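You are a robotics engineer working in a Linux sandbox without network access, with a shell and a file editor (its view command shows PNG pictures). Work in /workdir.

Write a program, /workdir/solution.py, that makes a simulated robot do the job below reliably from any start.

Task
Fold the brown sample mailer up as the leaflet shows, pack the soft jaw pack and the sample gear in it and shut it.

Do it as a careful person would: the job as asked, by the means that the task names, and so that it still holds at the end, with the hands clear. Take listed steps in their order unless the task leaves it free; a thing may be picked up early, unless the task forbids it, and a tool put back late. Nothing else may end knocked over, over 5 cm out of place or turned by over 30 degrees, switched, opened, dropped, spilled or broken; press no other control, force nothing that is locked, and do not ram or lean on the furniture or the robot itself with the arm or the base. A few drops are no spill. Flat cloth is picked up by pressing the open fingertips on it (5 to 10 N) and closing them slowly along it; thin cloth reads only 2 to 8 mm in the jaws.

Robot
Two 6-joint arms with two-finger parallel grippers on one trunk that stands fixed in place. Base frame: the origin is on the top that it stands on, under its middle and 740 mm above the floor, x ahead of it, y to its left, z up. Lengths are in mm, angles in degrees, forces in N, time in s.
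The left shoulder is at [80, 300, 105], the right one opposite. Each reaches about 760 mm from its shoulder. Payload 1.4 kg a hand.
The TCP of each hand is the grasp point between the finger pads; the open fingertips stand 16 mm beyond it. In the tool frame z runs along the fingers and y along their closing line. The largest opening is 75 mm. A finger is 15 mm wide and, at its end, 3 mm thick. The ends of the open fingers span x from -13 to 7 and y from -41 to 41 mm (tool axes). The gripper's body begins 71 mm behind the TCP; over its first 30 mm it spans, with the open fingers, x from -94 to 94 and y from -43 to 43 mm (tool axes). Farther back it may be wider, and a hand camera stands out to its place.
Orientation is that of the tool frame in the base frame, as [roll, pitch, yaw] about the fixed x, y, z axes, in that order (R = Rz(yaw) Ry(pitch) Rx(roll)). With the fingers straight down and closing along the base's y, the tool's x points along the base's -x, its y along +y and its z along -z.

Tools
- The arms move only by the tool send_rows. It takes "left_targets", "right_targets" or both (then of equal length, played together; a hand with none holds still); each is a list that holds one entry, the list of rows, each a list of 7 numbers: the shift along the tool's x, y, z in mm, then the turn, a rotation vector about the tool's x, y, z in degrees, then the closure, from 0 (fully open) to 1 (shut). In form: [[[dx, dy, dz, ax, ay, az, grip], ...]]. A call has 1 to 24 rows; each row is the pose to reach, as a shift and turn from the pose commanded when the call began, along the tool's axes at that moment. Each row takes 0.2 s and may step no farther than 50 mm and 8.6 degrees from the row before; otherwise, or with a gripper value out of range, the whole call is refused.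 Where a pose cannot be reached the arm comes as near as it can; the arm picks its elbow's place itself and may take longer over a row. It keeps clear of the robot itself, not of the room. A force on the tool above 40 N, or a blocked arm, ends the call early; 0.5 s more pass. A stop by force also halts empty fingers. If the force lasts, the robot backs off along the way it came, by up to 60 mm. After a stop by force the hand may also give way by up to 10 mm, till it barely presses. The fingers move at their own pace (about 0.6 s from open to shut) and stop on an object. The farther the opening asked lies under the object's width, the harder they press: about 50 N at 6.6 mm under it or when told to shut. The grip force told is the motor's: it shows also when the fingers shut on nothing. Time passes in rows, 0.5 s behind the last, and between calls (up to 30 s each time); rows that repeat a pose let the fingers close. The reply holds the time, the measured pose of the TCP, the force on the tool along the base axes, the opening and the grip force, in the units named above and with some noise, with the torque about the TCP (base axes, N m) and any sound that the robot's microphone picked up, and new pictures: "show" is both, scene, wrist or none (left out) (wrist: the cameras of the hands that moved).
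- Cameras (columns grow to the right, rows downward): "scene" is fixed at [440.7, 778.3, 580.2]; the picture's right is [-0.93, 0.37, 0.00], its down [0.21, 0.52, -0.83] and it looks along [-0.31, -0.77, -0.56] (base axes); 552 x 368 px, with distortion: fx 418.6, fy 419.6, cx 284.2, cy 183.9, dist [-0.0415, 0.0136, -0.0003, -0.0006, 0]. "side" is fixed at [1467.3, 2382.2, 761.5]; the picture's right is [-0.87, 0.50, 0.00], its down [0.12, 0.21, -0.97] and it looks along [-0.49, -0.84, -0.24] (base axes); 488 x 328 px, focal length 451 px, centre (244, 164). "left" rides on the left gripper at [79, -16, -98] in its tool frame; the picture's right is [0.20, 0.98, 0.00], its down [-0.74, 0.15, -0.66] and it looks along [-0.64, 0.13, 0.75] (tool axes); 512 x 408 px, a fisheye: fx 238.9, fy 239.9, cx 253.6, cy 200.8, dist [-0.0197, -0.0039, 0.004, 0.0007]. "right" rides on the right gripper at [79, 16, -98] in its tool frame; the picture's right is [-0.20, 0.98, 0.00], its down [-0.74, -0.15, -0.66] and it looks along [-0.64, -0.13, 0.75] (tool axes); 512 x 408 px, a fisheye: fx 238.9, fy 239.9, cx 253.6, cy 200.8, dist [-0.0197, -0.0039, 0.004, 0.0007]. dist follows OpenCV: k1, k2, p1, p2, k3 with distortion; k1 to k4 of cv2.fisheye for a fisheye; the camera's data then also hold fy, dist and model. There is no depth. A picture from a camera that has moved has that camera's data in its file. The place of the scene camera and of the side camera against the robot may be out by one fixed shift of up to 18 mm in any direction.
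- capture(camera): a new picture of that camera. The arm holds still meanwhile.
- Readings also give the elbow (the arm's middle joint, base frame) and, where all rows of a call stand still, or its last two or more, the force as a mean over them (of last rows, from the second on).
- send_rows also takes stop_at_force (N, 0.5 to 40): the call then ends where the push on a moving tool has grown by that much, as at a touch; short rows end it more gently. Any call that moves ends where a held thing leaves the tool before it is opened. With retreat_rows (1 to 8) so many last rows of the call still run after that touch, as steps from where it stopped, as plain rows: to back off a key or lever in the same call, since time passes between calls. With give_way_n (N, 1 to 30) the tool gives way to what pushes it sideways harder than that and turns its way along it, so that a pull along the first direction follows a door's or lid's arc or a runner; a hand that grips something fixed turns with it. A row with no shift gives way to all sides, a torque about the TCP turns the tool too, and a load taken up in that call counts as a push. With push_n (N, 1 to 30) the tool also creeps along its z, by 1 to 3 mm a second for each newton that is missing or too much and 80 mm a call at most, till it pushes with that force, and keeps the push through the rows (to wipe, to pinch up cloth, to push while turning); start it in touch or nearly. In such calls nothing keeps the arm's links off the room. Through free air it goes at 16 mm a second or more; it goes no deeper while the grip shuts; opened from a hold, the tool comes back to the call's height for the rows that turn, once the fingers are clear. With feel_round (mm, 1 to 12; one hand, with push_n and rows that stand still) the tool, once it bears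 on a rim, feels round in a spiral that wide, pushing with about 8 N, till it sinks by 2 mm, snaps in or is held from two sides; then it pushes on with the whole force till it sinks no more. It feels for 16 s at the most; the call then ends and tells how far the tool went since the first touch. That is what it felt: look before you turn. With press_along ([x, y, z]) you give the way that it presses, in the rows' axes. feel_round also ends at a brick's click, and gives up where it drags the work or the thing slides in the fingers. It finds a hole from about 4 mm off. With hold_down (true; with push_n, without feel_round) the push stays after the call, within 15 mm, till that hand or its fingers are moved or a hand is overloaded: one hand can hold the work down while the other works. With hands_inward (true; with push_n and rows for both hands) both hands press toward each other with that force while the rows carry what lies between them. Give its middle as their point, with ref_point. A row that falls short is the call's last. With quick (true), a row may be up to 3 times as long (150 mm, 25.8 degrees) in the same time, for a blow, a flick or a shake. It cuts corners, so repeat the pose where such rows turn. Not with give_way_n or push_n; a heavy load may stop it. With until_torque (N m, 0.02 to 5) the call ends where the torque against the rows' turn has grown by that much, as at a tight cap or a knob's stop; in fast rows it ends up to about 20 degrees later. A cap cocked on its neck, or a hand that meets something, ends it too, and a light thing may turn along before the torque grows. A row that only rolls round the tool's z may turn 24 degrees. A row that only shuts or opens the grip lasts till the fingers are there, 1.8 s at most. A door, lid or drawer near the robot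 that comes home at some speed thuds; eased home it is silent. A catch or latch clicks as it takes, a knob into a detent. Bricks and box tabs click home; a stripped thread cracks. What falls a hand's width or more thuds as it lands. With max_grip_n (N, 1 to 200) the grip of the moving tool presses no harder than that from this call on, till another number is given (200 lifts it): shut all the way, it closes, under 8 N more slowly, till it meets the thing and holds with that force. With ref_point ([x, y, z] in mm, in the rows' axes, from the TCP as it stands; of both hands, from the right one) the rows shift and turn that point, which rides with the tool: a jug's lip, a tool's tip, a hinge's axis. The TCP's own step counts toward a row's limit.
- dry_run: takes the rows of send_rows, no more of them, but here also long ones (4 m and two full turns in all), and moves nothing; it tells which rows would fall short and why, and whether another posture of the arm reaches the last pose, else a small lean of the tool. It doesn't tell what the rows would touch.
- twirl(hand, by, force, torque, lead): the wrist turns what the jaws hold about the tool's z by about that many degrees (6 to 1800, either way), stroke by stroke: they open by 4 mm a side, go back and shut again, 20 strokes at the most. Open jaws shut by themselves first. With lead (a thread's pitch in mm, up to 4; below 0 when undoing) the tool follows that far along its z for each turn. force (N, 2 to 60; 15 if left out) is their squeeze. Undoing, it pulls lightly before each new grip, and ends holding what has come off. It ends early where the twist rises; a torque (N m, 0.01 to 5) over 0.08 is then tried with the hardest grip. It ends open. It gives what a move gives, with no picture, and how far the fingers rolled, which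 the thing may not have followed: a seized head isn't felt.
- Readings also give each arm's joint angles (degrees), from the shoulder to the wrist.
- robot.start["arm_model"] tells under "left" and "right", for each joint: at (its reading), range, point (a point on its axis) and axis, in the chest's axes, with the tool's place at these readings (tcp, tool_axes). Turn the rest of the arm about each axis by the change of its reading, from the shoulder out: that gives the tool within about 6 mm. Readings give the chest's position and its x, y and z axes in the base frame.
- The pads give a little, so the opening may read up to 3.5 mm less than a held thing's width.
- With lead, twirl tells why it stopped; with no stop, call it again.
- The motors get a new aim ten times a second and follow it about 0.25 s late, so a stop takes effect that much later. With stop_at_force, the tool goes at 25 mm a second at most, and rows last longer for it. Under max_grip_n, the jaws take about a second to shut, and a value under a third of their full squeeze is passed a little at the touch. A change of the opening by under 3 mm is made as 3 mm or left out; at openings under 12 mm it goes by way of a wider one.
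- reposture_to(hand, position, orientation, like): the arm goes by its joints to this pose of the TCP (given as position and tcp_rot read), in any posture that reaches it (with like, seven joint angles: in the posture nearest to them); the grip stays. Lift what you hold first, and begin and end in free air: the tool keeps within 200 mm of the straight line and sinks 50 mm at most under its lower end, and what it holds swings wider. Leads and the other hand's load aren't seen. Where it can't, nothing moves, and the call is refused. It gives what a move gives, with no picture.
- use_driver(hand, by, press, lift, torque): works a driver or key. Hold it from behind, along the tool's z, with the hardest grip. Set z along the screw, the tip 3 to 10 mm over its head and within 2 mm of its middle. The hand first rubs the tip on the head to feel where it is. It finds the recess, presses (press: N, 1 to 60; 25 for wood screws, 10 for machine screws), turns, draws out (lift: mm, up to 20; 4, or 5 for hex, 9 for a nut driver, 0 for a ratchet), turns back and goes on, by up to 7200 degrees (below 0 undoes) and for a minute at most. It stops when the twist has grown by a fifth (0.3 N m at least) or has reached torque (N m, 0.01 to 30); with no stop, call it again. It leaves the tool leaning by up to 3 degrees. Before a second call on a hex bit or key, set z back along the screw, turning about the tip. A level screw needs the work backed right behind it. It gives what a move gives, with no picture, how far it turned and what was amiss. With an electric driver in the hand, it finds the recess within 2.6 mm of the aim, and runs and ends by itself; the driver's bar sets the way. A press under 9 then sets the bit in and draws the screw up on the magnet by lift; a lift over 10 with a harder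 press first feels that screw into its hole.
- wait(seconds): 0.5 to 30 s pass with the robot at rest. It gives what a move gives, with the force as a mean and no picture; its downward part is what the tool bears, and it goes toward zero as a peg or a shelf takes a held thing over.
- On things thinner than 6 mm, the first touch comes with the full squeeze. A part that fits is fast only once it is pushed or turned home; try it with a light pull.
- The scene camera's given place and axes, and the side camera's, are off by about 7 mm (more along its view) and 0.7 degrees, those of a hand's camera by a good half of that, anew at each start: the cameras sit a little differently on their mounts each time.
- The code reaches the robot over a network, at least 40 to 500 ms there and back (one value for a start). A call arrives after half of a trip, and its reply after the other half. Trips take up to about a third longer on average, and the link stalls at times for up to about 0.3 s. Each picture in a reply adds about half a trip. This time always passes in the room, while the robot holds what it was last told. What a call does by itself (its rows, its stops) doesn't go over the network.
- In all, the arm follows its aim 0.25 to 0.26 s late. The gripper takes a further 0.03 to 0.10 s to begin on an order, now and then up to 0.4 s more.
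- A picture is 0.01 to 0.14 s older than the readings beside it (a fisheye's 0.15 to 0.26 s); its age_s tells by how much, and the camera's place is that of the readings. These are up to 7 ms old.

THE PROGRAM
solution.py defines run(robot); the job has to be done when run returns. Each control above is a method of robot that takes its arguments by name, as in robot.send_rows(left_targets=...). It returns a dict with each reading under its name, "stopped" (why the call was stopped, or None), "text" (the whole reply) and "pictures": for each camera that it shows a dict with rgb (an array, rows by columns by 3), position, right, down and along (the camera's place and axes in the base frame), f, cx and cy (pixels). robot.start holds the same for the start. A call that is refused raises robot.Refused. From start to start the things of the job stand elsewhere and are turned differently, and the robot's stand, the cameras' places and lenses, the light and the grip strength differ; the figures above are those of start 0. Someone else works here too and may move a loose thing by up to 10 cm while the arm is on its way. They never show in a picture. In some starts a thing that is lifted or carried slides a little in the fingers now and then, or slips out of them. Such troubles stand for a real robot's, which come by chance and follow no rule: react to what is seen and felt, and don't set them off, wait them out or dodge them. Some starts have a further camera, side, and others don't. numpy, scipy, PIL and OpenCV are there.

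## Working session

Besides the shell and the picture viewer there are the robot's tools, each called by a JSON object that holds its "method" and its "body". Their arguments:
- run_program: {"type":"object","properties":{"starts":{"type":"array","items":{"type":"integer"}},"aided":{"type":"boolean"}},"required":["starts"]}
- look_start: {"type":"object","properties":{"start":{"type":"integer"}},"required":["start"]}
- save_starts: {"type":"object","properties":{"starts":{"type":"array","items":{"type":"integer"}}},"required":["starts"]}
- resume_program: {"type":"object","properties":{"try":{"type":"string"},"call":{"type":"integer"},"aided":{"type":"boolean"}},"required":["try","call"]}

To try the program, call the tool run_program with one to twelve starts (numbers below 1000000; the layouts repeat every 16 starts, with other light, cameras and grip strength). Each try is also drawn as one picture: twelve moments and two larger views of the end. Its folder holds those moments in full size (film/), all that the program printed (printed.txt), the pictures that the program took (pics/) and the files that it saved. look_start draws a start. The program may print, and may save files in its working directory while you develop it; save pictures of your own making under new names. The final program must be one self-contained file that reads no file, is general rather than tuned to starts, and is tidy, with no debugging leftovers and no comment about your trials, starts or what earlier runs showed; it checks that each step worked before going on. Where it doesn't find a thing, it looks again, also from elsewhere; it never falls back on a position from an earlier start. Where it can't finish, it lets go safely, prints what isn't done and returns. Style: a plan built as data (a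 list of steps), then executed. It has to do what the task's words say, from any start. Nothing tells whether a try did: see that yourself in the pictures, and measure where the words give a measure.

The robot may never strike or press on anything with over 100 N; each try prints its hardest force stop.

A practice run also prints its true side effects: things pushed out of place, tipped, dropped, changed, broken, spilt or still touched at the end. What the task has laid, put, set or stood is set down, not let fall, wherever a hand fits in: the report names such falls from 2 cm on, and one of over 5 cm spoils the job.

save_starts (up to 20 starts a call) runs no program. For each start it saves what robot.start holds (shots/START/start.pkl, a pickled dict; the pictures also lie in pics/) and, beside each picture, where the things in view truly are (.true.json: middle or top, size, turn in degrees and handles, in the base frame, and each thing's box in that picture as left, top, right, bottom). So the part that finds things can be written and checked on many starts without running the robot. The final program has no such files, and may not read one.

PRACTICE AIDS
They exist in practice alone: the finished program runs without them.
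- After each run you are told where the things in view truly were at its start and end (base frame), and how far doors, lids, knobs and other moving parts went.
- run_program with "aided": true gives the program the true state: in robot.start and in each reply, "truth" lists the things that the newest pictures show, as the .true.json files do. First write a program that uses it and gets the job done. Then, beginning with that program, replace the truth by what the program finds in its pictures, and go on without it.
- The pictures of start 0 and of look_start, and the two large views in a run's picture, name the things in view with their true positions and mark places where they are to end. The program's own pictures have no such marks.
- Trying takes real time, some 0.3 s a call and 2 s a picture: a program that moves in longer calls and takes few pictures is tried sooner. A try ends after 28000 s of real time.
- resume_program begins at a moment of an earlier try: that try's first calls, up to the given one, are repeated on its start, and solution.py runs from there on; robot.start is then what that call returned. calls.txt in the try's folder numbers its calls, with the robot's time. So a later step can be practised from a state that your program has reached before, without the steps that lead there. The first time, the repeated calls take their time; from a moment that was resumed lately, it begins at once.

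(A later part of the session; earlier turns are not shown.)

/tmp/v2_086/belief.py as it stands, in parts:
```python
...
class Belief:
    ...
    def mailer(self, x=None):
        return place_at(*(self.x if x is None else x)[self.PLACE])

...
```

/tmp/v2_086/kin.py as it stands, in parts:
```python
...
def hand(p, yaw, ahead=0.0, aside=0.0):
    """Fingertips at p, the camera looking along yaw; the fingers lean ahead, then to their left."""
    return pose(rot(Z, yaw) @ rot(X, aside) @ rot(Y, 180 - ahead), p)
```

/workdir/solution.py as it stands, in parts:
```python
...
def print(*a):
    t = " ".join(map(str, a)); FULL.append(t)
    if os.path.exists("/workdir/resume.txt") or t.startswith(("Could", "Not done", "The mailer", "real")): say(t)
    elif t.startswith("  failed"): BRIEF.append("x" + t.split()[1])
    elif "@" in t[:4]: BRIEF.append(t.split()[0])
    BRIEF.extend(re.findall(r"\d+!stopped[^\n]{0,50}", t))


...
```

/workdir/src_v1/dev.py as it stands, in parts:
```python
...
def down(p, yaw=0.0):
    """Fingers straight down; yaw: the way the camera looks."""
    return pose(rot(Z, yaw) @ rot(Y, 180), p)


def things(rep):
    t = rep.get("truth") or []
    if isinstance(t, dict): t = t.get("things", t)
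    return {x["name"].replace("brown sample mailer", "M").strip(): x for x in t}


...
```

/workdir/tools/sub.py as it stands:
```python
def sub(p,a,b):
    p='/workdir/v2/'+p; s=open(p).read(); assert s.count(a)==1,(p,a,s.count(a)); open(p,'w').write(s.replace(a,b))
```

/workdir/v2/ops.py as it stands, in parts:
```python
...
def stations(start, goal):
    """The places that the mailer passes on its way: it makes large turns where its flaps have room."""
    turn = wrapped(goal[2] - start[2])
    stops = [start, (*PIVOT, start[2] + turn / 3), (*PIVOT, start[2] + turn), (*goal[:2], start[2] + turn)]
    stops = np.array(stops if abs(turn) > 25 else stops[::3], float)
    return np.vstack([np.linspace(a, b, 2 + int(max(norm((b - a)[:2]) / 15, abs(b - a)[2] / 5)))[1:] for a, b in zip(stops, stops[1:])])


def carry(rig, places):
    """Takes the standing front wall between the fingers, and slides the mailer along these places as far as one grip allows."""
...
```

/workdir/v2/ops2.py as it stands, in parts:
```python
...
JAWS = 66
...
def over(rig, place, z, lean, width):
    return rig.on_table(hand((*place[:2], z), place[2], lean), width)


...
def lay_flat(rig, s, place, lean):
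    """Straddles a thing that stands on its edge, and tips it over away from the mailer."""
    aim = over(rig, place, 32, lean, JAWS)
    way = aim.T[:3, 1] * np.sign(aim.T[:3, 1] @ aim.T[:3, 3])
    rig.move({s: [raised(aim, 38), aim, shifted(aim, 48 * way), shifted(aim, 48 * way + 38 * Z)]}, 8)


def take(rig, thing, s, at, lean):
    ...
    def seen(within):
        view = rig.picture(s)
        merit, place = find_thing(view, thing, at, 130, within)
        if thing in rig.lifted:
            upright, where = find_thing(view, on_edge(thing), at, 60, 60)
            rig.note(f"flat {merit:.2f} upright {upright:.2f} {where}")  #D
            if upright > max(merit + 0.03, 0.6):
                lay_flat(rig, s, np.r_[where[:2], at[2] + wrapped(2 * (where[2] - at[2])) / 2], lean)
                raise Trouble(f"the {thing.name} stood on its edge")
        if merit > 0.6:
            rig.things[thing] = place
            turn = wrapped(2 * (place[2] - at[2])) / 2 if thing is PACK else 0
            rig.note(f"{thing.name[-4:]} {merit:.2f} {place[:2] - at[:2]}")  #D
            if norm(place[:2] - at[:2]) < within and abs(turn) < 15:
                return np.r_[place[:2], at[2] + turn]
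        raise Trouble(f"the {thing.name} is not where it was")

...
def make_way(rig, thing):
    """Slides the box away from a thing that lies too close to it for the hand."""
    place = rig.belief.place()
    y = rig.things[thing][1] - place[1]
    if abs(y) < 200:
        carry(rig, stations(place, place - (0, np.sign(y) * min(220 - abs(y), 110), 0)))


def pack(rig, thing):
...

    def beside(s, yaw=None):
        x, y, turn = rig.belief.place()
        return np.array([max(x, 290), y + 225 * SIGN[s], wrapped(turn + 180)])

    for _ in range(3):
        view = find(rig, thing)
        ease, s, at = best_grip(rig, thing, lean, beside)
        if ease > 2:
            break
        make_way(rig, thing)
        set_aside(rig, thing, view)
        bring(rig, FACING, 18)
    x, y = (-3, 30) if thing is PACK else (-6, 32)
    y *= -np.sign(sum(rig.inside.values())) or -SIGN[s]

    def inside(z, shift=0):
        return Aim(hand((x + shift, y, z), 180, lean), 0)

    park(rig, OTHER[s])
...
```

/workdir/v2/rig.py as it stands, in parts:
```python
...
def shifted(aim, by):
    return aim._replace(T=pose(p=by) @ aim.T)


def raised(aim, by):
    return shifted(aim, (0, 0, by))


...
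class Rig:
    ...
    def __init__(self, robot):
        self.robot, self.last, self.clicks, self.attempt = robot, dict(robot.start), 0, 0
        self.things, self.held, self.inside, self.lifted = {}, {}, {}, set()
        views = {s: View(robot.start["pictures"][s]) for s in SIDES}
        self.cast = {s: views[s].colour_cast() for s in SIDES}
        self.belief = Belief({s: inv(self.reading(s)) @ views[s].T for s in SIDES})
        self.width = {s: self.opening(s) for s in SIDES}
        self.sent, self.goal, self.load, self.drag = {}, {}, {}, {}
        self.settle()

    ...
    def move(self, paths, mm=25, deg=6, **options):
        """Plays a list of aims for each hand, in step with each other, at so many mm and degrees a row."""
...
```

{"method": "resume_program", "body": {"try": "085_start10010", "call": 255, "aided": true}}

```text
start 10010: the program ran to its end; ended at 1189 s after 199 calls; force stops 0; side effects: sample jaws was dropped, not set down; soft jaw pack was let fall 5 cm into its place; picture: runs/092_start10010/film.png
truly, at the start (base frame, mm): brown sample mailer middle [252.0, 108.0, 2.0], turned 121.0 degrees; soft jaw pack middle [298.0, 379.0, 10.0], turned -147.0 degrees; brown sample mailer inside top [248.0, 106.0, 3.0], turned 121.0 degrees; sample gear middle [145.0, -188.0, 9.0], turned -24.0 degrees; thumb nut middle [315.0, -388.0, 7.0], turned 90.0 degrees; brown sample mailer right front ear middle [263.0, 255.0, 2.0], turned to -0.0 degrees (shut 90.0, open 0.0); brown sample mailer front wall middle [326.0, 153.0, 2.0], turned to 0.0 degrees (shut 90.0, open 0.0); thumb nut middle [250.0, -388.0, 7.0], turned 90.0 degrees; saddle clamp middle [255.0, -468.0, 8.0], turned 97.0 degrees; brown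 sample mailer right outer wall middle [185.0, 219.0, 2.0], turned to -0.0 degrees (shut 90.0, open 0.0); brown sample mailer right wall top middle [168.0, 248.0, 2.0], turned to 0.0 degrees (shut 90.0, open 0.0); ribbed hand grip middle [165.0, -379.0, 24.0], turned 90.0 degrees; brown sample mailer left inner wall middle [353.0, -60.0, 2.0], turned to 0.0 degrees (shut 90.0, open 0.0); brown sample mailer right inner wall middle [151.0, 276.0, 2.0], turned to 0.0 degrees (shut 90.0, open 0.0); brown sample mailer left front ear middle [387.0, 50.0, 2.0], turned to -0.0 degrees (shut 90.0, open 0.0); knob holder middle [165.0, -378.0, 4.0], turned 90.0 degrees
truly, at the end (base frame, mm): brown sample mailer middle [281.0, -1.0, 2.0], turned -90.0 degrees; soft jaw pack middle [305.0, 257.0, 23.0], turned 170.0 degrees; brown sample mailer inside top [285.0, -1.0, 3.0], turned -90.0 degrees; sample gear middle [286.0, -343.0, 9.0], turned -23.0 degrees; thumb nut middle [315.0, -388.0, 7.0], turned 90.0 degrees; thumb nut middle [250.0, -388.0, 7.0], turned 90.0 degrees; ribbed hand grip middle [165.0, -379.0, 24.0], turned 90.0 degrees; brown sample mailer left lid wing middle [360.0, 108.0, 114.0], turned to -0.9 degrees (shut 90.0, open 0.0); knob holder middle [165.0, -378.0, 4.0], turned 90.0 degrees; brown sample mailer left wall top middle [281.0, 94.0, 63.0], turned to 86.8 degrees (shut 90.0, open 0.0); brown sample mailer right lid wing middle [358.0, -111.0, 114.0], turned to 0.3 degrees (shut 90.0, open 0.0); saddle clamp middle [255.0, -468.0, 8.0], turned 97.0 degrees; brown sample mailer left outer wall middle [281.0, 98.0, 32.0], turned to 89.5 degrees (shut 90.0, open 0.0); brown sample mailer left inner wall middle [281.0, 91.0, 33.0], turned to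 92.5 degrees (shut 90.0, open 0.0); brown sample mailer right wall top middle [280.0, -96.0, 63.0], turned to 88.8 degrees (shut 90.0, open 0.0); brown sample mailer right outer wall middle [280.0, -99.0, 32.0], turned to 89.5 degrees (shut 90.0, open 0.0)
truly, parts that move: brown sample mailer right front ear turns from 90 (shut) to 0 (open) degrees: -0 at the start, -0 to 89.5 on the way, 89.5 at the end; brown sample mailer front wall turns from 90 (shut) to 0 (open) degrees: 0 at the start, 0 to 90 on the way, 89.9 at the end; brown sample mailer right outer wall turns from 90 (shut) to 0 (open) degrees: -0 at the start, -0 to 89.5 on the way, 89.5 at the end; brown sample mailer right wall top turns from 90 (shut) to 0 (open) degrees: 0 at the start, 0 to 88.9 on the way, 88.8 at the end; brown sample mailer left inner wall turns from 90 (shut) to 0 (open) degrees: 0 at the start, 0 to 92.5 on the way, 92.5 at the end; brown sample mailer right inner wall turns from 90 (shut) to 0 (open) degrees: 0 at the start, 0 to 90.5 on the way, 90.5 at the end; brown sample mailer left front ear turns from 90 (shut) to 0 (open) degrees: -0 at the start, -0 to 89.5 on the way, 89.5 at the end; brown sample mailer left wall top turns from 90 (shut) to 0 (open) degrees: 86.9 at the start, 86.8 to 86.9 on the way, 86.8 at the end
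  dropped soft jaw pack at [  -3.  -117.7   88. ] -> [  -4.7 -120.9   23. ] yaw 177.0 tilt 90
Could not pack the soft jaw pack yet: the held thing left the tool.
  273 pack 0.94 [ 1. -2.] pack 0.85 [-6. -5.]
Could not pack the soft jaw pack yet: the soft jaw pack stood on its edge.
  298 inside 0.00 inside 0.00 carry right [-1, -35, 8] 8/8 flat 0.90 upright 0.96 [293. 128. 177.]
Could not pack the soft jaw pack yet: the soft jaw pack stood on its edge.
  331 carry right [-1, -35, 8] 7/7 inside 0.00 inside 0.00 carry right [-1, -35, 8] 7/7 flat 0.82 upright 0.96 [295. 153.  -4.]
Could not pack the soft jaw pack yet: the soft jaw pack stood on its edge.
  363 carry right [-1, -35, 8] 7/7 inside 0.00 inside 0.00 carry right [-1, -35, 8] 5/5 flat 0.83 upright 0.95 [297. 177.  -5.]
Could not pack the soft jaw pack yet: the left hand cannot reach [316. 178.  85.].
  396 carry right [-1, -35, 8] 6/6 inside 0.00 inside 0.00 carry right [-1, -35, 8] 4/4 flat 0.80 upright 0.91 [298. 195.  -6.]
Could not pack the soft jaw pack yet: the soft jaw pack stood on its edge.
  421 carry right [-1, -35, 8] 4/4 inside 0.00 inside 0.00 flat 0.91 upright 0.95 [299. 198.  -5.]
Could not pack the soft jaw pack yet: the soft jaw pack stood on its edge.
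  437 inside 0.00 inside 0.00 flat 0.67 upright 0.96 [302. 218.  -7.]
Could not pack the soft jaw pack yet: the soft jaw pack stood on its edge.
  453 inside 0.00 inside 0.00 flat 0.68 upright 0.96 [303. 238.  -9.]
Not done: pack the soft jaw pack; pack the sample gear; fold in the first wing; fold in the second wing; bend the tuck flap; shut the lid.
real 355s cpu 19s
 
  453 inside 0.00 inside 0.00 flat 0.68
```

```bash
cd /workdir; python3 - <<'E'
exec(open('tools/sub.py').read())
sub('ops2.py','''    """Straddles a thing that stands on its edge, and tips it over away from the mailer."""
    aim = over(rig, place, 32, lean, JAWS)
    way = aim.T[:3, 1] * np.sign(aim.T[:3, 1] @ aim.T[:3, 3])
    rig.move({s: [raised(aim, 38), aim, shifted(aim, 48 * way), shifted(aim, 48 * way + 38 * Z)]}, 8)
''','''    """Straddles a thing that stands on its edge, and tips it over away from the mailer; a push that doesn't rise would only slide it."""
    aim = over(rig, place, 32, lean, JAWS)
    way = aim.T[:3, 1] * np.sign(aim.T[:3, 1] @ aim.T[:3, 3])
    rig.move({s: [shifted(aim, out * way + up * Z) for out, up in [(0, 38), (0, 0), (19, 0), (52, 17), (52, 38)]]}, 8)
''')
sub('ops2.py','''upright > max(merit + 0.03, 0.6)''','''upright > max(merit + 0.02, 0.6)''')
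E
tools/mk2.sh; printf 'pack 0.55\ngear 0.5 1.0\n' > drop.txt
```

```text
(no output)
```

{"method": "resume_program", "body": {"try": "085_start10010", "call": 255, "aided": true}}

```text
start 10010: the program ran to its end; ended at 1069 s after 172 calls; force stops 0; side effects: sample gear was let fall 5 cm into its place; picture: runs/093_start10010/film.png
truly, at the start (base frame, mm): brown sample mailer middle [252.0, 108.0, 2.0], turned 121.0 degrees; soft jaw pack middle [298.0, 379.0, 10.0], turned -147.0 degrees; brown sample mailer inside top [248.0, 106.0, 3.0], turned 121.0 degrees; sample gear middle [145.0, -188.0, 9.0], turned -24.0 degrees; thumb nut middle [315.0, -388.0, 7.0], turned 90.0 degrees; brown sample mailer right front ear middle [263.0, 255.0, 2.0], turned to -0.0 degrees (shut 90.0, open 0.0); brown sample mailer front wall middle [326.0, 153.0, 2.0], turned to 0.0 degrees (shut 90.0, open 0.0); thumb nut middle [250.0, -388.0, 7.0], turned 90.0 degrees; saddle clamp middle [255.0, -468.0, 8.0], turned 97.0 degrees; brown sample mailer right outer wall middle [185.0, 219.0, 2.0], turned to -0.0 degrees (shut 90.0, open 0.0); brown sample mailer right wall top middle [168.0, 248.0, 2.0], turned to 0.0 degrees (shut 90.0, open 0.0); ribbed hand grip middle [165.0, -379.0, 24.0], turned 90.0 degrees; brown sample mailer left inner wall middle [353.0, -60.0, 2.0], turned to 0.0 degrees (shut 90.0, open 0.0); brown sample mailer right inner wall middle [151.0, 276.0, 2.0], turned to 0.0 degrees (shut 90.0, open 0.0); brown sample mailer left front ear middle [387.0, 50.0, 2.0], turned to -0.0 degrees (shut 90.0, open 0.0); knob holder middle [165.0, -378.0, 4.0], turned 90.0 degrees
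truly, at the end (base frame, mm): brown sample mailer middle [282.0, 0.0, 2.0], turned -89.0 degrees; soft jaw pack middle [283.0, 32.0, 13.0], turned -179.0 degrees; brown sample mailer inside top [286.0, 0.0, 3.0], turned -89.0 degrees; sample gear middle [281.0, -46.0, 29.0], turned 2.0 degrees; brown sample mailer lid middle [360.0, 1.0, 113.0], turned to -22.1 degrees (shut 90.0, open 0.0); brown sample mailer right wall top middle [283.0, -95.0, 63.0], turned to 86.5 degrees (shut 90.0, open 0.0); brown sample mailer right lid wing middle [361.0, -108.0, 114.0], turned to 0.3 degrees (shut 90.0, open 0.0); brown sample mailer back wall middle [339.0, 1.0, 32.0], turned to 89.5 degrees (shut 90.0, open 0.0); brown sample mailer right inner wall middle [283.0, -91.0, 33.0], turned to 92.8 degrees (shut 90.0, open 0.0); brown sample mailer front wall middle [225.0, 0.0, 32.0], turned to 89.8 degrees (shut 90.0, open 0.0); brown sample mailer right outer wall middle [283.0, -98.0, 32.0], turned to 89.5 degrees (shut 90.0, open 0.0); brown sample mailer tuck flap middle [386.0, 1.0, 190.0], turned to 12.9 degrees (shut 90.0, open 0.0); brown sample mailer left wall top middle [281.0, 96.0, 63.0], turned to 86.8 degrees (shut 90.0, open 0.0); brown sample mailer left inner wall middle [281.0, 92.0, 33.0], turned to 92.5 degrees (shut 90.0, open 0.0); brown sample mailer left lid wing middle [360.0, 111.0, 114.0], turned to -0.9 degrees (shut 90.0, open 0.0); brown sample mailer left outer wall middle [281.0, 99.0, 32.0], turned to 89.5 degrees (shut 90.0, open 0.0)
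truly, parts that move: brown sample mailer right front ear turns from 90 (shut) to 0 (open) degrees: -0 at the start, -0 to 89.6 on the way, 89.5 at the end; brown sample mailer front wall turns from 90 (shut) to 0 (open) degrees: 0 at the start, 0 to 89.9 on the way, 89.8 at the end; brown sample mailer right outer wall turns from 90 (shut) to 0 (open) degrees: -0 at the start, -0 to 90 on the way, 89.5 at the end; brown sample mailer right wall top turns from 90 (shut) to 0 (open) degrees: 0 at the start, 0 to 88.9 on the way, 86.5 at the end; brown sample mailer left inner wall turns from 90 (shut) to 0 (open) degrees: 0 at the start, 0 to 92.5 on the way, 92.5 at the end; brown sample mailer right inner wall turns from 90 (shut) to 0 (open) degrees: 0 at the start, 0 to 92.8 on the way, 92.8 at the end; brown sample mailer left front ear turns from 90 (shut) to 0 (open) degrees: -0 at the start, -0 to 89.5 on the way, 89.5 at the end; brown sample mailer left wall top turns from 90 (shut) to 0 (open) degrees: 86.9 at the start, 86.8 to 86.9 on the way, 86.8 at the end
  dropped soft jaw pack at [  -3.1 -117.7   88. ] -> [  -4.8 -120.7   23. ] yaw -179.0 tilt 90
Could not pack the soft jaw pack yet: the held thing left the tool.
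  273 pack 0.93 [ 1. -3.] pack 0.86 [-5. -4.]
Could not pack the soft jaw pack yet: the soft jaw pack stood on its edge.
  298 inside 0.00 inside 0.00 carry right [-1, -35, 8] 8/8 flat 0.88 upright 0.96 [294. 128. 181.]
13@340 carry right [-1, -35, 8] 7/7 inside 0.00 inside 0.00 flat 0.98 upright 0.69 [279. 155. 166.] pack 0.98 [ 1. -3.] flat 0.97 upright 0.74 [280. 152. 166.] pack 0.97 [1. 1.] z51 w44.7 inside 0.88
  dropped sample gear at [ -7.2 128.5  88. ] -> [ 12.2 128.8   9. ] yaw 27.0 tilt 0
Could not pack the sample gear yet: the held thing left the tool.
  359 gear 0.95 [-2.  3.] gear 0.96 [0. 2.]
Could not pack the sample gear yet: the sample gear is not where it was.
  381 inside 0.00 inside 0.00 flat 0.46 upright 0.41 [ 252. -126.  140.]
  dropped sample gear at [-6. 32. 88.] -> [-3.1 14.8 29. ] yaw -1.0 tilt 90
Could not pack the sample gear yet: the held thing left the tool.
  414 Merr[ -6.1 -32.2   1.7] tilt0 inside 0.00 inside 0.00 flat 0.94 upright 0.67 [ 250. -125.  132.] gear 0.94 [11. 12.] flat 0.97 upright 0.62 [ 245. -119.  126.] gear 0.97 [-1.  2.]
14@427 carry right [-1, -35, 8] 2/2 inside 0.61
real 267s cpu 13s
 
  414 Merr[ -6.1 -32.2   1.7] tilt0 insi
```

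```bash
cd /workdir; python3 - <<'E'
exec(open('tools/sub.py').read())
sub('ops2.py','''    """Slides the box away from a thing that lies too close to it for the hand."""
    place = rig.belief.place()
    y = rig.things[thing][1] - place[1]
    if abs(y) < 200:
        carry(rig, stations(place, place - (0, np.sign(y) * min(220 - abs(y), 110), 0)))
''','''    """Slides the box away from a thing if it lies too close to it for the hand; gives whether it did."""
    place = rig.belief.place()
    y = rig.things[thing][1] - place[1]
    if abs(y) > 175:
        return False
    carry(rig, stations(place, place - (0, np.sign(y) * min(220 - abs(y), 110), 0)))
    return True
''')
sub('ops2.py','''        if ease > 2:
            break
        make_way(rig, thing)
''','''        if not make_way(rig, thing) and ease > 2:
            break
''')
E
tools/mk2.sh; printf 'pack 0.62 0.8\ngear 0.5 0.62\n' > drop.txt; rm stop.txt; sed -n '/^def pack(/,/^# ---/p' v2/ops2.py
```

```text
def pack(rig, thing):
    lean = 28
    if rig.attempt and packed(rig, thing):
        return True

    def beside(s, yaw=None):
        x, y, turn = rig.belief.place()
        return np.array([max(x, 290), y + 225 * SIGN[s], wrapped(turn + 180)])

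    for _ in range(3):
        view = find(rig, thing)
        ease, s, at = best_grip(rig, thing, lean, beside)
        if not make_way(rig, thing) and ease > 2:
            break
        set_aside(rig, thing, view)
        bring(rig, FACING, 18)
    x, y = (-3, 30) if thing is PACK else (-6, 32)
    y *= -np.sign(sum(rig.inside.values())) or -SIGN[s]

    def inside(z, shift=0):
        return Aim(hand((x + shift, y, z), 180, lean), 0)

    park(rig, OTHER[s])
    approach(rig, s, inside(115)._replace(width=75))
    at = take(rig, thing, s, at, lean)
    if os.path.exists("/workdir/drop.txt"): fumble(rig, s, thing, glide(rig, at, beside(s), lean), over(rig, beside(s), 88, lean, 0), inside(88))  #D
    convey(rig, s, glide(rig, at, beside(s), lean) + [over(rig, beside(s), 88, lean, 0), inside(88)], 25)
    for shift in (0, 7, -7, 13, -13):
        convey(rig, s, [inside(85, shift), inside(56, shift), inside(56, shift)], 12)
        rig.note(f"z{rig.tips(s)[2, 3]:.0f} w{rig.opening(s)}")  #D
        if rig.tips(s)[2, 3] < 61:
            convey(rig, s, [inside(18, shift)], 14)
            put_down(rig, s, inside(8, shift), 100)
            return packed(rig, thing)
    raise Trouble(f"the {thing.name} does not go into the box")


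# ---------------------------------------------------------------- Steps: the lid
```

{"method": "resume_program", "body": {"try": "085_start10010", "call": 255, "aided": true}}

```text
start 10010: the program ran to its end; ended at 1329 s after 273 calls; force stops 0; side effects: sample jaws was dropped, not set down; soft jaw pack was let fall 6 cm into its place; picture: runs/094_start10010/film.png
truly, at the start (base frame, mm): brown sample mailer middle [252.0, 108.0, 2.0], turned 121.0 degrees; soft jaw pack middle [298.0, 379.0, 10.0], turned -147.0 degrees; brown sample mailer inside top [248.0, 106.0, 3.0], turned 121.0 degrees; sample gear middle [145.0, -188.0, 9.0], turned -24.0 degrees; thumb nut middle [315.0, -388.0, 7.0], turned 90.0 degrees; brown sample mailer right front ear middle [263.0, 255.0, 2.0], turned to -0.0 degrees (shut 90.0, open 0.0); brown sample mailer front wall middle [326.0, 153.0, 2.0], turned to 0.0 degrees (shut 90.0, open 0.0); thumb nut middle [250.0, -388.0, 7.0], turned 90.0 degrees; saddle clamp middle [255.0, -468.0, 8.0], turned 97.0 degrees; brown sample mailer right outer wall middle [185.0, 219.0, 2.0], turned to -0.0 degrees (shut 90.0, open 0.0); brown sample mailer right wall top middle [168.0, 248.0, 2.0], turned to 0.0 degrees (shut 90.0, open 0.0); ribbed hand grip middle [165.0, -379.0, 24.0], turned 90.0 degrees; brown sample mailer left inner wall middle [353.0, -60.0, 2.0], turned to 0.0 degrees (shut 90.0, open 0.0); brown sample mailer right inner wall middle [151.0, 276.0, 2.0], turned to 0.0 degrees (shut 90.0, open 0.0); brown sample mailer left front ear middle [387.0, 50.0, 2.0], turned to -0.0 degrees (shut 90.0, open 0.0); knob holder middle [165.0, -378.0, 4.0], turned 90.0 degrees
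truly, at the end (base frame, mm): brown sample mailer middle [281.0, -3.0, 2.0], turned -89.0 degrees; soft jaw pack middle [284.0, 54.0, 26.0], turned -175.0 degrees; sample gear middle [286.0, -36.0, 12.0], turned -127.0 degrees; thumb nut middle [315.0, -388.0, 7.0], turned 90.0 degrees; thumb nut middle [250.0, -388.0, 7.0], turned 90.0 degrees; ribbed hand grip middle [165.0, -379.0, 24.0], turned 90.0 degrees; knob holder middle [165.0, -378.0, 4.0], turned 90.0 degrees; saddle clamp middle [255.0, -468.0, 8.0], turned 97.0 degrees; brown sample mailer right wall top middle [282.0, -99.0, 63.0], turned to 88.4 degrees (shut 90.0, open 0.0); brown sample mailer left wall top middle [280.0, 92.0, 63.0], turned to 86.7 degrees (shut 90.0, open 0.0); brown sample mailer right outer wall middle [282.0, -102.0, 32.0], turned to 89.5 degrees (shut 90.0, open 0.0); brown sample mailer right inner wall middle [282.0, -95.0, 33.0], turned to 91.0 degrees (shut 90.0, open 0.0); brown sample mailer left outer wall middle [280.0, 95.0, 32.0], turned to 89.6 degrees (shut 90.0, open 0.0); brown sample mailer right lid wing middle [283.0, -88.0, 38.0], turned to 94.7 degrees (shut 90.0, open 0.0); brown sample mailer left inner wall middle [280.0, 88.0, 33.0], turned to 92.6 degrees (shut 90.0, open 0.0); brown sample mailer left lid wing middle [281.0, 82.0, 38.0], turned to 93.5 degrees (shut 90.0, open 0.0)
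truly, parts that move: brown sample mailer right front ear turns from 90 (shut) to 0 (open) degrees: -0 at the start, -0 to 89.5 on the way, 89.5 at the end; brown sample mailer front wall turns from 90 (shut) to 0 (open) degrees: 0 at the start, 0 to 89.9 on the way, 89.2 at the end; brown sample mailer right outer wall turns from 90 (shut) to 0 (open) degrees: -0 at the start, -0 to 89.6 on the way, 89.5 at the end; brown sample mailer right wall top turns from 90 (shut) to 0 (open) degrees: 0 at the start, 0 to 88.9 on the way, 88.4 at the end; brown sample mailer left inner wall turns from 90 (shut) to 0 (open) degrees: 0 at the start, 0 to 92.6 on the way, 92.6 at the end; brown sample mailer right inner wall turns from 90 (shut) to 0 (open) degrees: 0 at the start, 0 to 91 on the way, 91 at the end; brown sample mailer left front ear turns from 90 (shut) to 0 (open) degrees: -0 at the start, -0 to 90 on the way, 90 at the end; brown sample mailer left wall top turns from 90 (shut) to 0 (open) degrees: 86.9 at the start, 86.7 to 86.9 on the way, 86.7 at the end
  dropped soft jaw pack at [  -3.1 -104.1   88. ] -> [  -3.9 -147.7   10. ] yaw 173.0 tilt 180
Could not pack the soft jaw pack yet: the held thing left the tool.
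  273 pack 0.93 [ 1. -3.] pack 0.86 [-5. -4.]
  dropped soft jaw pack at [ -4.2 -69.   88. ] -> [ -2.4 -57.3  26. ] yaw -175.0 tilt 90
Could not pack the soft jaw pack yet: the held thing left the tool.
  335 inside 0.00 inside 0.00 carry right [-1, -35, 8] 5/5 flat 0.98 upright 0.63 [283. 153. 158.] pack 0.98 [ 0. -1.] flat 0.97 upright 0.66 [284. 151. 159.] pack 0.97 [1. 0.] aside [290. 350.   0.] carry right [-1, -35, 8] 5/5 pack 0.97 [-1. -3.] pack 0.97 [ 2. -1.]
13@341 inside 0.67
  dropped sample gear at [ -7.  128.5  88. ] -> [ 12.8 155.1   9. ] yaw 29.0 tilt 0
Could not pack the sample gear yet: the held thing left the tool.
  360 gear 0.96 [0. 5.] gear 0.96 [-1.  2.]
  dropped sample gear at [ -6.3 105.4  88. ] -> [ -5.6 247.1   9. ] yaw -88.0 tilt 180
Could not pack the sample gear yet: the held thing left the tool.
  420 inside 0.00 inside 0.00 carry right [-1, -45, 20] 5/5 flat 0.96 upright 0.71 [ 258. -147.   88.] gear 0.96 [0. 1.] flat 0.95 upright 0.70 [ 256. -145.   70.] gear 0.95 [0. 0.] aside [ 280. -340.    6.] carry right [-1, -35, 8] 5/5 gear 0.96 [-1.  5.] gear 0.96 [0. 1.]
14@455 inside 0.00 inside 0.00 flat 0.97 upright 0.69 [ 275. -261.  173.] gear 0.97 [ 1. -1.] flat 0.97 upright 0.64 [ 264. -268.    4.] gear 0.97 [-1.  0.] z52 w52.2 inside 0.93
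15@471 lid=-19 tuck=9 lw=95 
   467 wing held r(-61,60,132) e(3,1,-1) w16.5 lid=-11 tuck=2 lw=161
16@489 lid=-19 tuck=9 rw=94 
   483 wing held l(-60,-60,131) e(4,-1,-2) w18.0 lid=-11 tuck=2 rw=160
17@506 lid=-22 tuck=61 holder [ -9.6 -96.7  62.3] 
   501 bent r(-91,10,165) e(1,-2,3) w2.3 front=90 back=88 lid=-28 tuck=105
18@528 lid=91 tuck=88 holder [-10.  -96.8  62.5] 
   517 shut5 r(29,6,109) e(3,1,-1) w36.2 back=91 lid=54 tuck=106 
   519 shut7 r(34,6,85) e(0,1,-0) w37.1 lid=67 tuck=112
The mailer is folded, packed and shut.
real 760s cpu 25s
 
18@528 lid=91 tuck=88 holder [-10.  -96.
```

```bash
cd /workdir; rm -f drop.txt resume.txt stop.txt; python3 - <<'E'
exec(open('tools/sub.py').read())
sub('rig.py','''        self.things, self.held, self.inside, self.lifted = {}, {}, {}, set()
''','''        # Where things lie on the table, what each hand holds, where things lie in the box, and what was lifted but not set down.
        self.things, self.held, self.inside, self.lifted = {}, {}, {}, set()
''')
E
tools/mocksum.sh 2>&1 | tail -12 | cut -c1-200; tools/mk2.sh final; python3 tools/lint.py; grep -n "os\.\|open(\|pickle\|#D\|spy\|note(\|fumble" solution.py; cp solution.py /tmp/final_095.py; cp -r v2 /tmp/v2_095; python3 -c "
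S=[73908,84517,91222,105943,118760,126377,134970,142587,150204,167821,175438,183055]; print([s%16 for s in S])"
```

```text
16
16    bring>carry:1235 {'lq6': 7}
16    bring>carry:1239 {'lq6': 6}
18    go_watch>travel:831 {'lq4': 4}
15    roll_side>roll_over:1514 {'rbody': (1, 3)}
15    roll_side>roll_over:1515 {'rbody': (-1, 3)}
unused top run
unused local goal s
unused local beside yaw
longest line 150 over150 0
[4, 5, 6, 7, 8, 9, 10, 11, 12, 13, 14, 15]
```

{"method": "run_program", "body": {"starts": [73908,84517,91222,105943,118760,126377,134970,142587,150204,167821,175438,183055]}}

```text
start 73908: the program ran to its end; ended at 806 s after 367 calls; force stops 0; side effects: none; picture: runs/095_start73908/film.png
truly, at the start (base frame, mm): brown sample mailer middle [217.0, 94.0, 2.0], turned 108.0 degrees; soft jaw pack middle [228.0, 372.0, 10.0], turned 27.0 degrees; brown sample mailer inside top [213.0, 93.0, 3.0], turned 108.0 degrees; sample gear middle [283.0, -300.0, 9.0], turned 20.0 degrees; thumb nut middle [315.0, -388.0, 7.0], turned 90.0 degrees; brown sample mailer right front ear middle [260.0, 235.0, 2.0], turned to -0.0 degrees (shut 90.0, open 0.0); thumb nut middle [250.0, -388.0, 7.0], turned 90.0 degrees; brown sample mailer front wall middle [299.0, 122.0, 2.0], turned to 0.0 degrees (shut 90.0, open 0.0); saddle clamp middle [255.0, -468.0, 8.0], turned 97.0 degrees; brown sample mailer right outer wall middle [176.0, 216.0, 2.0], turned to 0.0 degrees (shut 90.0, open 0.0); brown sample mailer right wall top middle [166.0, 248.0, 2.0], turned to -0.0 degrees (shut 90.0, open 0.0); ribbed hand grip middle [165.0, -379.0, 24.0], turned 90.0 degrees; brown sample mailer left inner wall middle [279.0, -92.0, 2.0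], turned to 0.0 degrees (shut 90.0, open 0.0); brown sample mailer right inner wall middle [155.0, 280.0, 2.0], turned to 0.0 degrees (shut 90.0, open 0.0); knob holder middle [165.0, -378.0, 4.0], turned 90.0 degrees; brown sample mailer left wall top middle [269.0, -60.0, 2.0], turned to 0.0 degrees (shut 90.0, open 0.0)
truly, at the end (base frame, mm): brown sample mailer middle [282.0, 7.0, 2.0], turned -91.0 degrees; soft jaw pack middle [287.0, 38.0, 13.0], turned -3.0 degrees; brown sample mailer inside top [286.0, 7.0, 3.0], turned -91.0 degrees; sample gear middle [283.0, -27.0, 12.0], turned 60.0 degrees; thumb nut middle [315.0, -388.0, 7.0], turned 90.0 degrees; thumb nut middle [250.0, -388.0, 7.0], turned 90.0 degrees; ribbed hand grip middle [165.0, -379.0, 24.0], turned 90.0 degrees; knob holder middle [165.0, -378.0, 4.0], turned 90.0 degrees; saddle clamp middle [255.0, -468.0, 8.0], turned 97.0 degrees; brown sample mailer left wall top middle [284.0, 102.0, 63.0], turned to 88.6 degrees (shut 90.0, open 0.0); brown sample mailer left outer wall middle [284.0, 105.0, 32.0], turned to 89.5 degrees (shut 90.0, open 0.0); brown sample mailer right wall top middle [279.0, -88.0, 63.0], turned to 88.9 degrees (shut 90.0, open 0.0); brown sample mailer left back ear middle [315.0, 101.0, 30.0], turned to 89.5 degrees (shut 90.0, open 0.0); brown sample mailer left front ear middle [252.0, 103.0, 31.0], turned to 89.5 degrees (shut 90.0, open 0.0); brown sample mailer left inner wall middle [284.0, 98.0, 33.0], turned to 90.7 degrees (shut 90.0, open 0.0); brown sample mailer left lid wing middle [284.0, 94.0, 38.0], turned to 89.9 degrees (shut 90.0, open 0.0)
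truly, parts that move: brown sample mailer right front ear turns from 90 (shut) to 0 (open) degrees: -0 at the start, -0 to 149.9 on the way, 89.5 at the end; brown sample mailer front wall turns from 90 (shut) to 0 (open) degrees: 0 at the start, 0 to 133.6 on the way, 89.2 at the end; brown sample mailer right outer wall turns from 90 (shut) to 0 (open) degrees: 0 at the start, -0.2 to 90 on the way, 89.5 at the end; brown sample mailer right wall top turns from 90 (shut) to 0 (open) degrees: -0 at the start, -0.7 to 98.3 on the way, 88.9 at the end; brown sample mailer left inner wall turns from 90 (shut) to 0 (open) degrees: 0 at the start, 0 to 101.7 on the way, 90.7 at the end; brown sample mailer right inner wall turns from 90 (shut) to 0 (open) degrees: 0 at the start, 0 to 109.3 on the way, 90.3 at the end; brown sample mailer left wall top turns from 90 (shut) to 0 (open) degrees: 0 at the start, -1 to 95.9 on the way, 88.6 at the end; brown sample mailer right back ear turns from 90 (shut) to 0 (open) degrees: 0 at the start, -70.9 to 156.2 on the way, 89.5 at the end
Could not lift the edge of the second side yet.
The mailer is folded, packed and shut.

start 84517: the program ran to its end; ended at 855 s after 367 calls; force stops 0; side effects: none; picture: runs/095_start84517/film.png
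truly, at the start (base frame, mm): brown sample mailer middle [210.0, 63.0, 2.0], turned 111.0 degrees; soft jaw pack middle [283.0, 323.0, 10.0], turned -151.0 degrees; brown sample mailer inside top [207.0, 61.0, 3.0], turned 111.0 degrees; sample gear middle [297.0, -222.0, 9.0], turned 117.0 degrees; brown sample mailer right front ear middle [247.0, 206.0, 2.0], turned to -0.0 degrees (shut 90.0, open 0.0); thumb nut middle [265.0, -438.0, 7.0], turned 90.0 degrees; brown sample mailer left inner wall middle [281.0, -120.0, 2.0], turned to 0.0 degrees (shut 90.0, open 0.0); brown sample mailer front wall middle [291.0, 94.0, 2.0], turned to 0.0 degrees (shut 90.0, open 0.0); thumb nut middle [200.0, -438.0, 7.0], turned 90.0 degrees; brown sample mailer left wall top middle [269.0, -89.0, 2.0], turned to 0.0 degrees (shut 90.0, open 0.0); brown sample mailer right wall top middle [152.0, 215.0, 2.0], turned to 0.0 degrees (shut 90.0, open 0.0); brown sample mailer right outer wall middle [164.0, 183.0, 2.0], turned to -0.0 degrees (shut 90.0, open 0.0); brown sample mailer right inner wall middle [140.0, 246.0, 2.0], turned to 0.0 degrees (shut 90.0, open 0.0); brown sample mailer left outer wall middle [257.0, -57.0, 2.0], turned to -0.0 degrees (shut 90.0, open 0.0); brown sample mailer left front ear middle [333.0, -18.0, 2.0], turned to -0.0 degrees (shut 90.0, open 0.0); saddle clamp middle [205.0, -518.0, 8.0], turned 97.0 degrees
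truly, at the end (base frame, mm): brown sample mailer middle [272.0, -1.0, 2.0], turned -90.0 degrees; soft jaw pack middle [274.0, 30.0, 13.0], turned -180.0 degrees; brown sample mailer inside top [276.0, -1.0, 3.0], turned -90.0 degrees; sample gear middle [277.0, -35.0, 12.0], turned 118.0 degrees; thumb nut middle [265.0, -438.0, 7.0], turned 90.0 degrees; thumb nut middle [200.0, -438.0, 7.0], turned 90.0 degrees; brown sample mailer left wall top middle [272.0, 94.0, 63.0], turned to 88.0 degrees (shut 90.0, open 0.0); brown sample mailer right wall top middle [271.0, -96.0, 63.0], turned to 89.5 degrees (shut 90.0, open 0.0); brown sample mailer left outer wall middle [272.0, 97.0, 32.0], turned to 89.5 degrees (shut 90.0, open 0.0); brown sample mailer right outer wall middle [271.0, -100.0, 32.0], turned to 89.5 degrees (shut 90.0, open 0.0); brown sample mailer left back ear middle [303.0, 94.0, 30.0], turned to 89.5 degrees (shut 90.0, open 0.0); ribbed hand grip middle [115.0, -429.0, 24.0], turned 90.0 degrees; brown sample mailer left inner wall middle [272.0, 90.0, 33.0], turned to 91.3 degrees (shut 90.0, open 0.0); brown sample mailer right back ear middle [302.0, -96.0, 30.0], turned to 89.5 degrees (shut 90.0, open 0.0); brown sample mailer left front ear middle [240.0, 94.0, 31.0], turned to 89.5 degrees (shut 90.0, open 0.0); brown sample mailer right inner wall middle [271.0, -93.0, 33.0], turned to 89.8 degrees (shut 90.0, open 0.0)
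truly, parts that move: brown sample mailer right front ear turns from 90 (shut) to 0 (open) degrees: -0 at the start, -0.1 to 153.1 on the way, 89.5 at the end; brown sample mailer left inner wall turns from 90 (shut) to 0 (open) degrees: 0 at the start, 0 to 107.2 on the way, 91.3 at the end; brown sample mailer front wall turns from 90 (shut) to 0 (open) degrees: 0 at the start, 0 to 133.9 on the way, 89.2 at the end; brown sample mailer left wall top turns from 90 (shut) to 0 (open) degrees: 0 at the start, -1.2 to 96.2 on the way, 88 at the end; brown sample mailer right wall top turns from 90 (shut) to 0 (open) degrees: 0 at the start, -1.2 to 95.3 on the way, 89.5 at the end; brown sample mailer right outer wall turns from 90 (shut) to 0 (open) degrees: -0 at the start, -0.2 to 90.4 on the way, 89.5 at the end; brown sample mailer right inner wall turns from 90 (shut) to 0 (open) degrees: 0 at the start, 0 to 104.4 on the way, 89.8 at the end; brown sample mailer left outer wall turns from 90 (shut) to 0 (open) degrees: -0 at the start, -0.2 to 90.4 on the way, 89.5 at the end
Could not lift the front wall yet.
The mailer is folded, packed and shut.

start 91222: the program ran to its end; ended at 831 s after 361 calls; force stops 0; side effects: none; picture: runs/095_start91222/film.png
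truly, at the start (base frame, mm): brown sample mailer middle [249.0, 28.0, 2.0], turned 74.0 degrees; soft jaw pack middle [304.0, 332.0, 10.0], turned -42.0 degrees; brown sample mailer inside top [245.0, 29.0, 3.0], turned 74.0 degrees; sample gear middle [244.0, -252.0, 9.0], turned 103.0 degrees; brown sample mailer right inner wall middle [304.0, 216.0, 2.0], turned to 0.0 degrees (shut 90.0, open 0.0); brown sample mailer right wall top middle [295.0, 184.0, 2.0], turned to 0.0 degrees (shut 90.0, open 0.0); thumb nut middle [315.0, -438.0, 7.0], turned 90.0 degrees; brown sample mailer right front ear middle [365.0, 119.0, 2.0], turned to -0.0 degrees (shut 90.0, open 0.0); brown sample mailer right outer wall middle [285.0, 152.0, 2.0], turned to -0.0 degrees (shut 90.0, open 0.0); thumb nut middle [250.0, -438.0, 7.0], turned 90.0 degrees; brown sample mailer left front ear middle [297.0, -111.0, 2.0], turned to -0.0 degrees (shut 90.0, open 0.0); brown sample mailer right back ear middle [201.0, 167.0, 2.0], turned to 0.0 degrees (shut 90.0, open 0.0); brown sample mailer left inner wall middle [194.0, -160.0, 2.0], turned to 0.0 degrees (shut 90.0, open 0.0); brown sample mailer left wall top middle [203.0, -128.0, 2.0], turned to 0.0 degrees (shut 90.0, open 0.0); ribbed hand grip middle [165.0, -429.0, 24.0], turned 90.0 degrees; saddle clamp middle [255.0, -518.0, 8.0], turned 97.0 degrees
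truly, at the end (base frame, mm): brown sample mailer middle [273.0, -1.0, 2.0], turned -91.0 degrees; soft jaw pack middle [272.0, 32.0, 13.0], turned -3.0 degrees; brown sample mailer inside top [277.0, -1.0, 3.0], turned -91.0 degrees; sample gear middle [277.0, -38.0, 12.0], turned 104.0 degrees; thumb nut middle [250.0, -438.0, 7.0], turned 90.0 degrees; thumb nut middle [315.0, -441.0, 7.0], turned 89.0 degrees; ribbed hand grip middle [165.0, -429.0, 24.0], turned 90.0 degrees; knob holder middle [165.0, -428.0, 4.0], turned 90.0 degrees; brown sample mailer left wall top middle [275.0, 94.0, 63.0], turned to 88.9 degrees (shut 90.0, open 0.0); brown sample mailer right wall top middle [271.0, -96.0, 63.0], turned to 88.3 degrees (shut 90.0, open 0.0); brown sample mailer left outer wall middle [276.0, 98.0, 32.0], turned to 89.5 degrees (shut 90.0, open 0.0); brown sample mailer right outer wall middle [271.0, -99.0, 32.0], turned to 89.5 degrees (shut 90.0, open 0.0); brown sample mailer left back ear middle [306.0, 93.0, 30.0], turned to 89.5 degrees (shut 90.0, open 0.0); brown sample mailer left inner wall middle [275.0, 90.0, 33.0], turned to 90.4 degrees (shut 90.0, open 0.0); brown sample mailer left front ear middle [244.0, 95.0, 31.0], turned to 89.5 degrees (shut 90.0, open 0.0); brown sample mailer left lid wing middle [276.0, 85.0, 38.0], turned to 92.0 degrees (shut 90.0, open 0.0)
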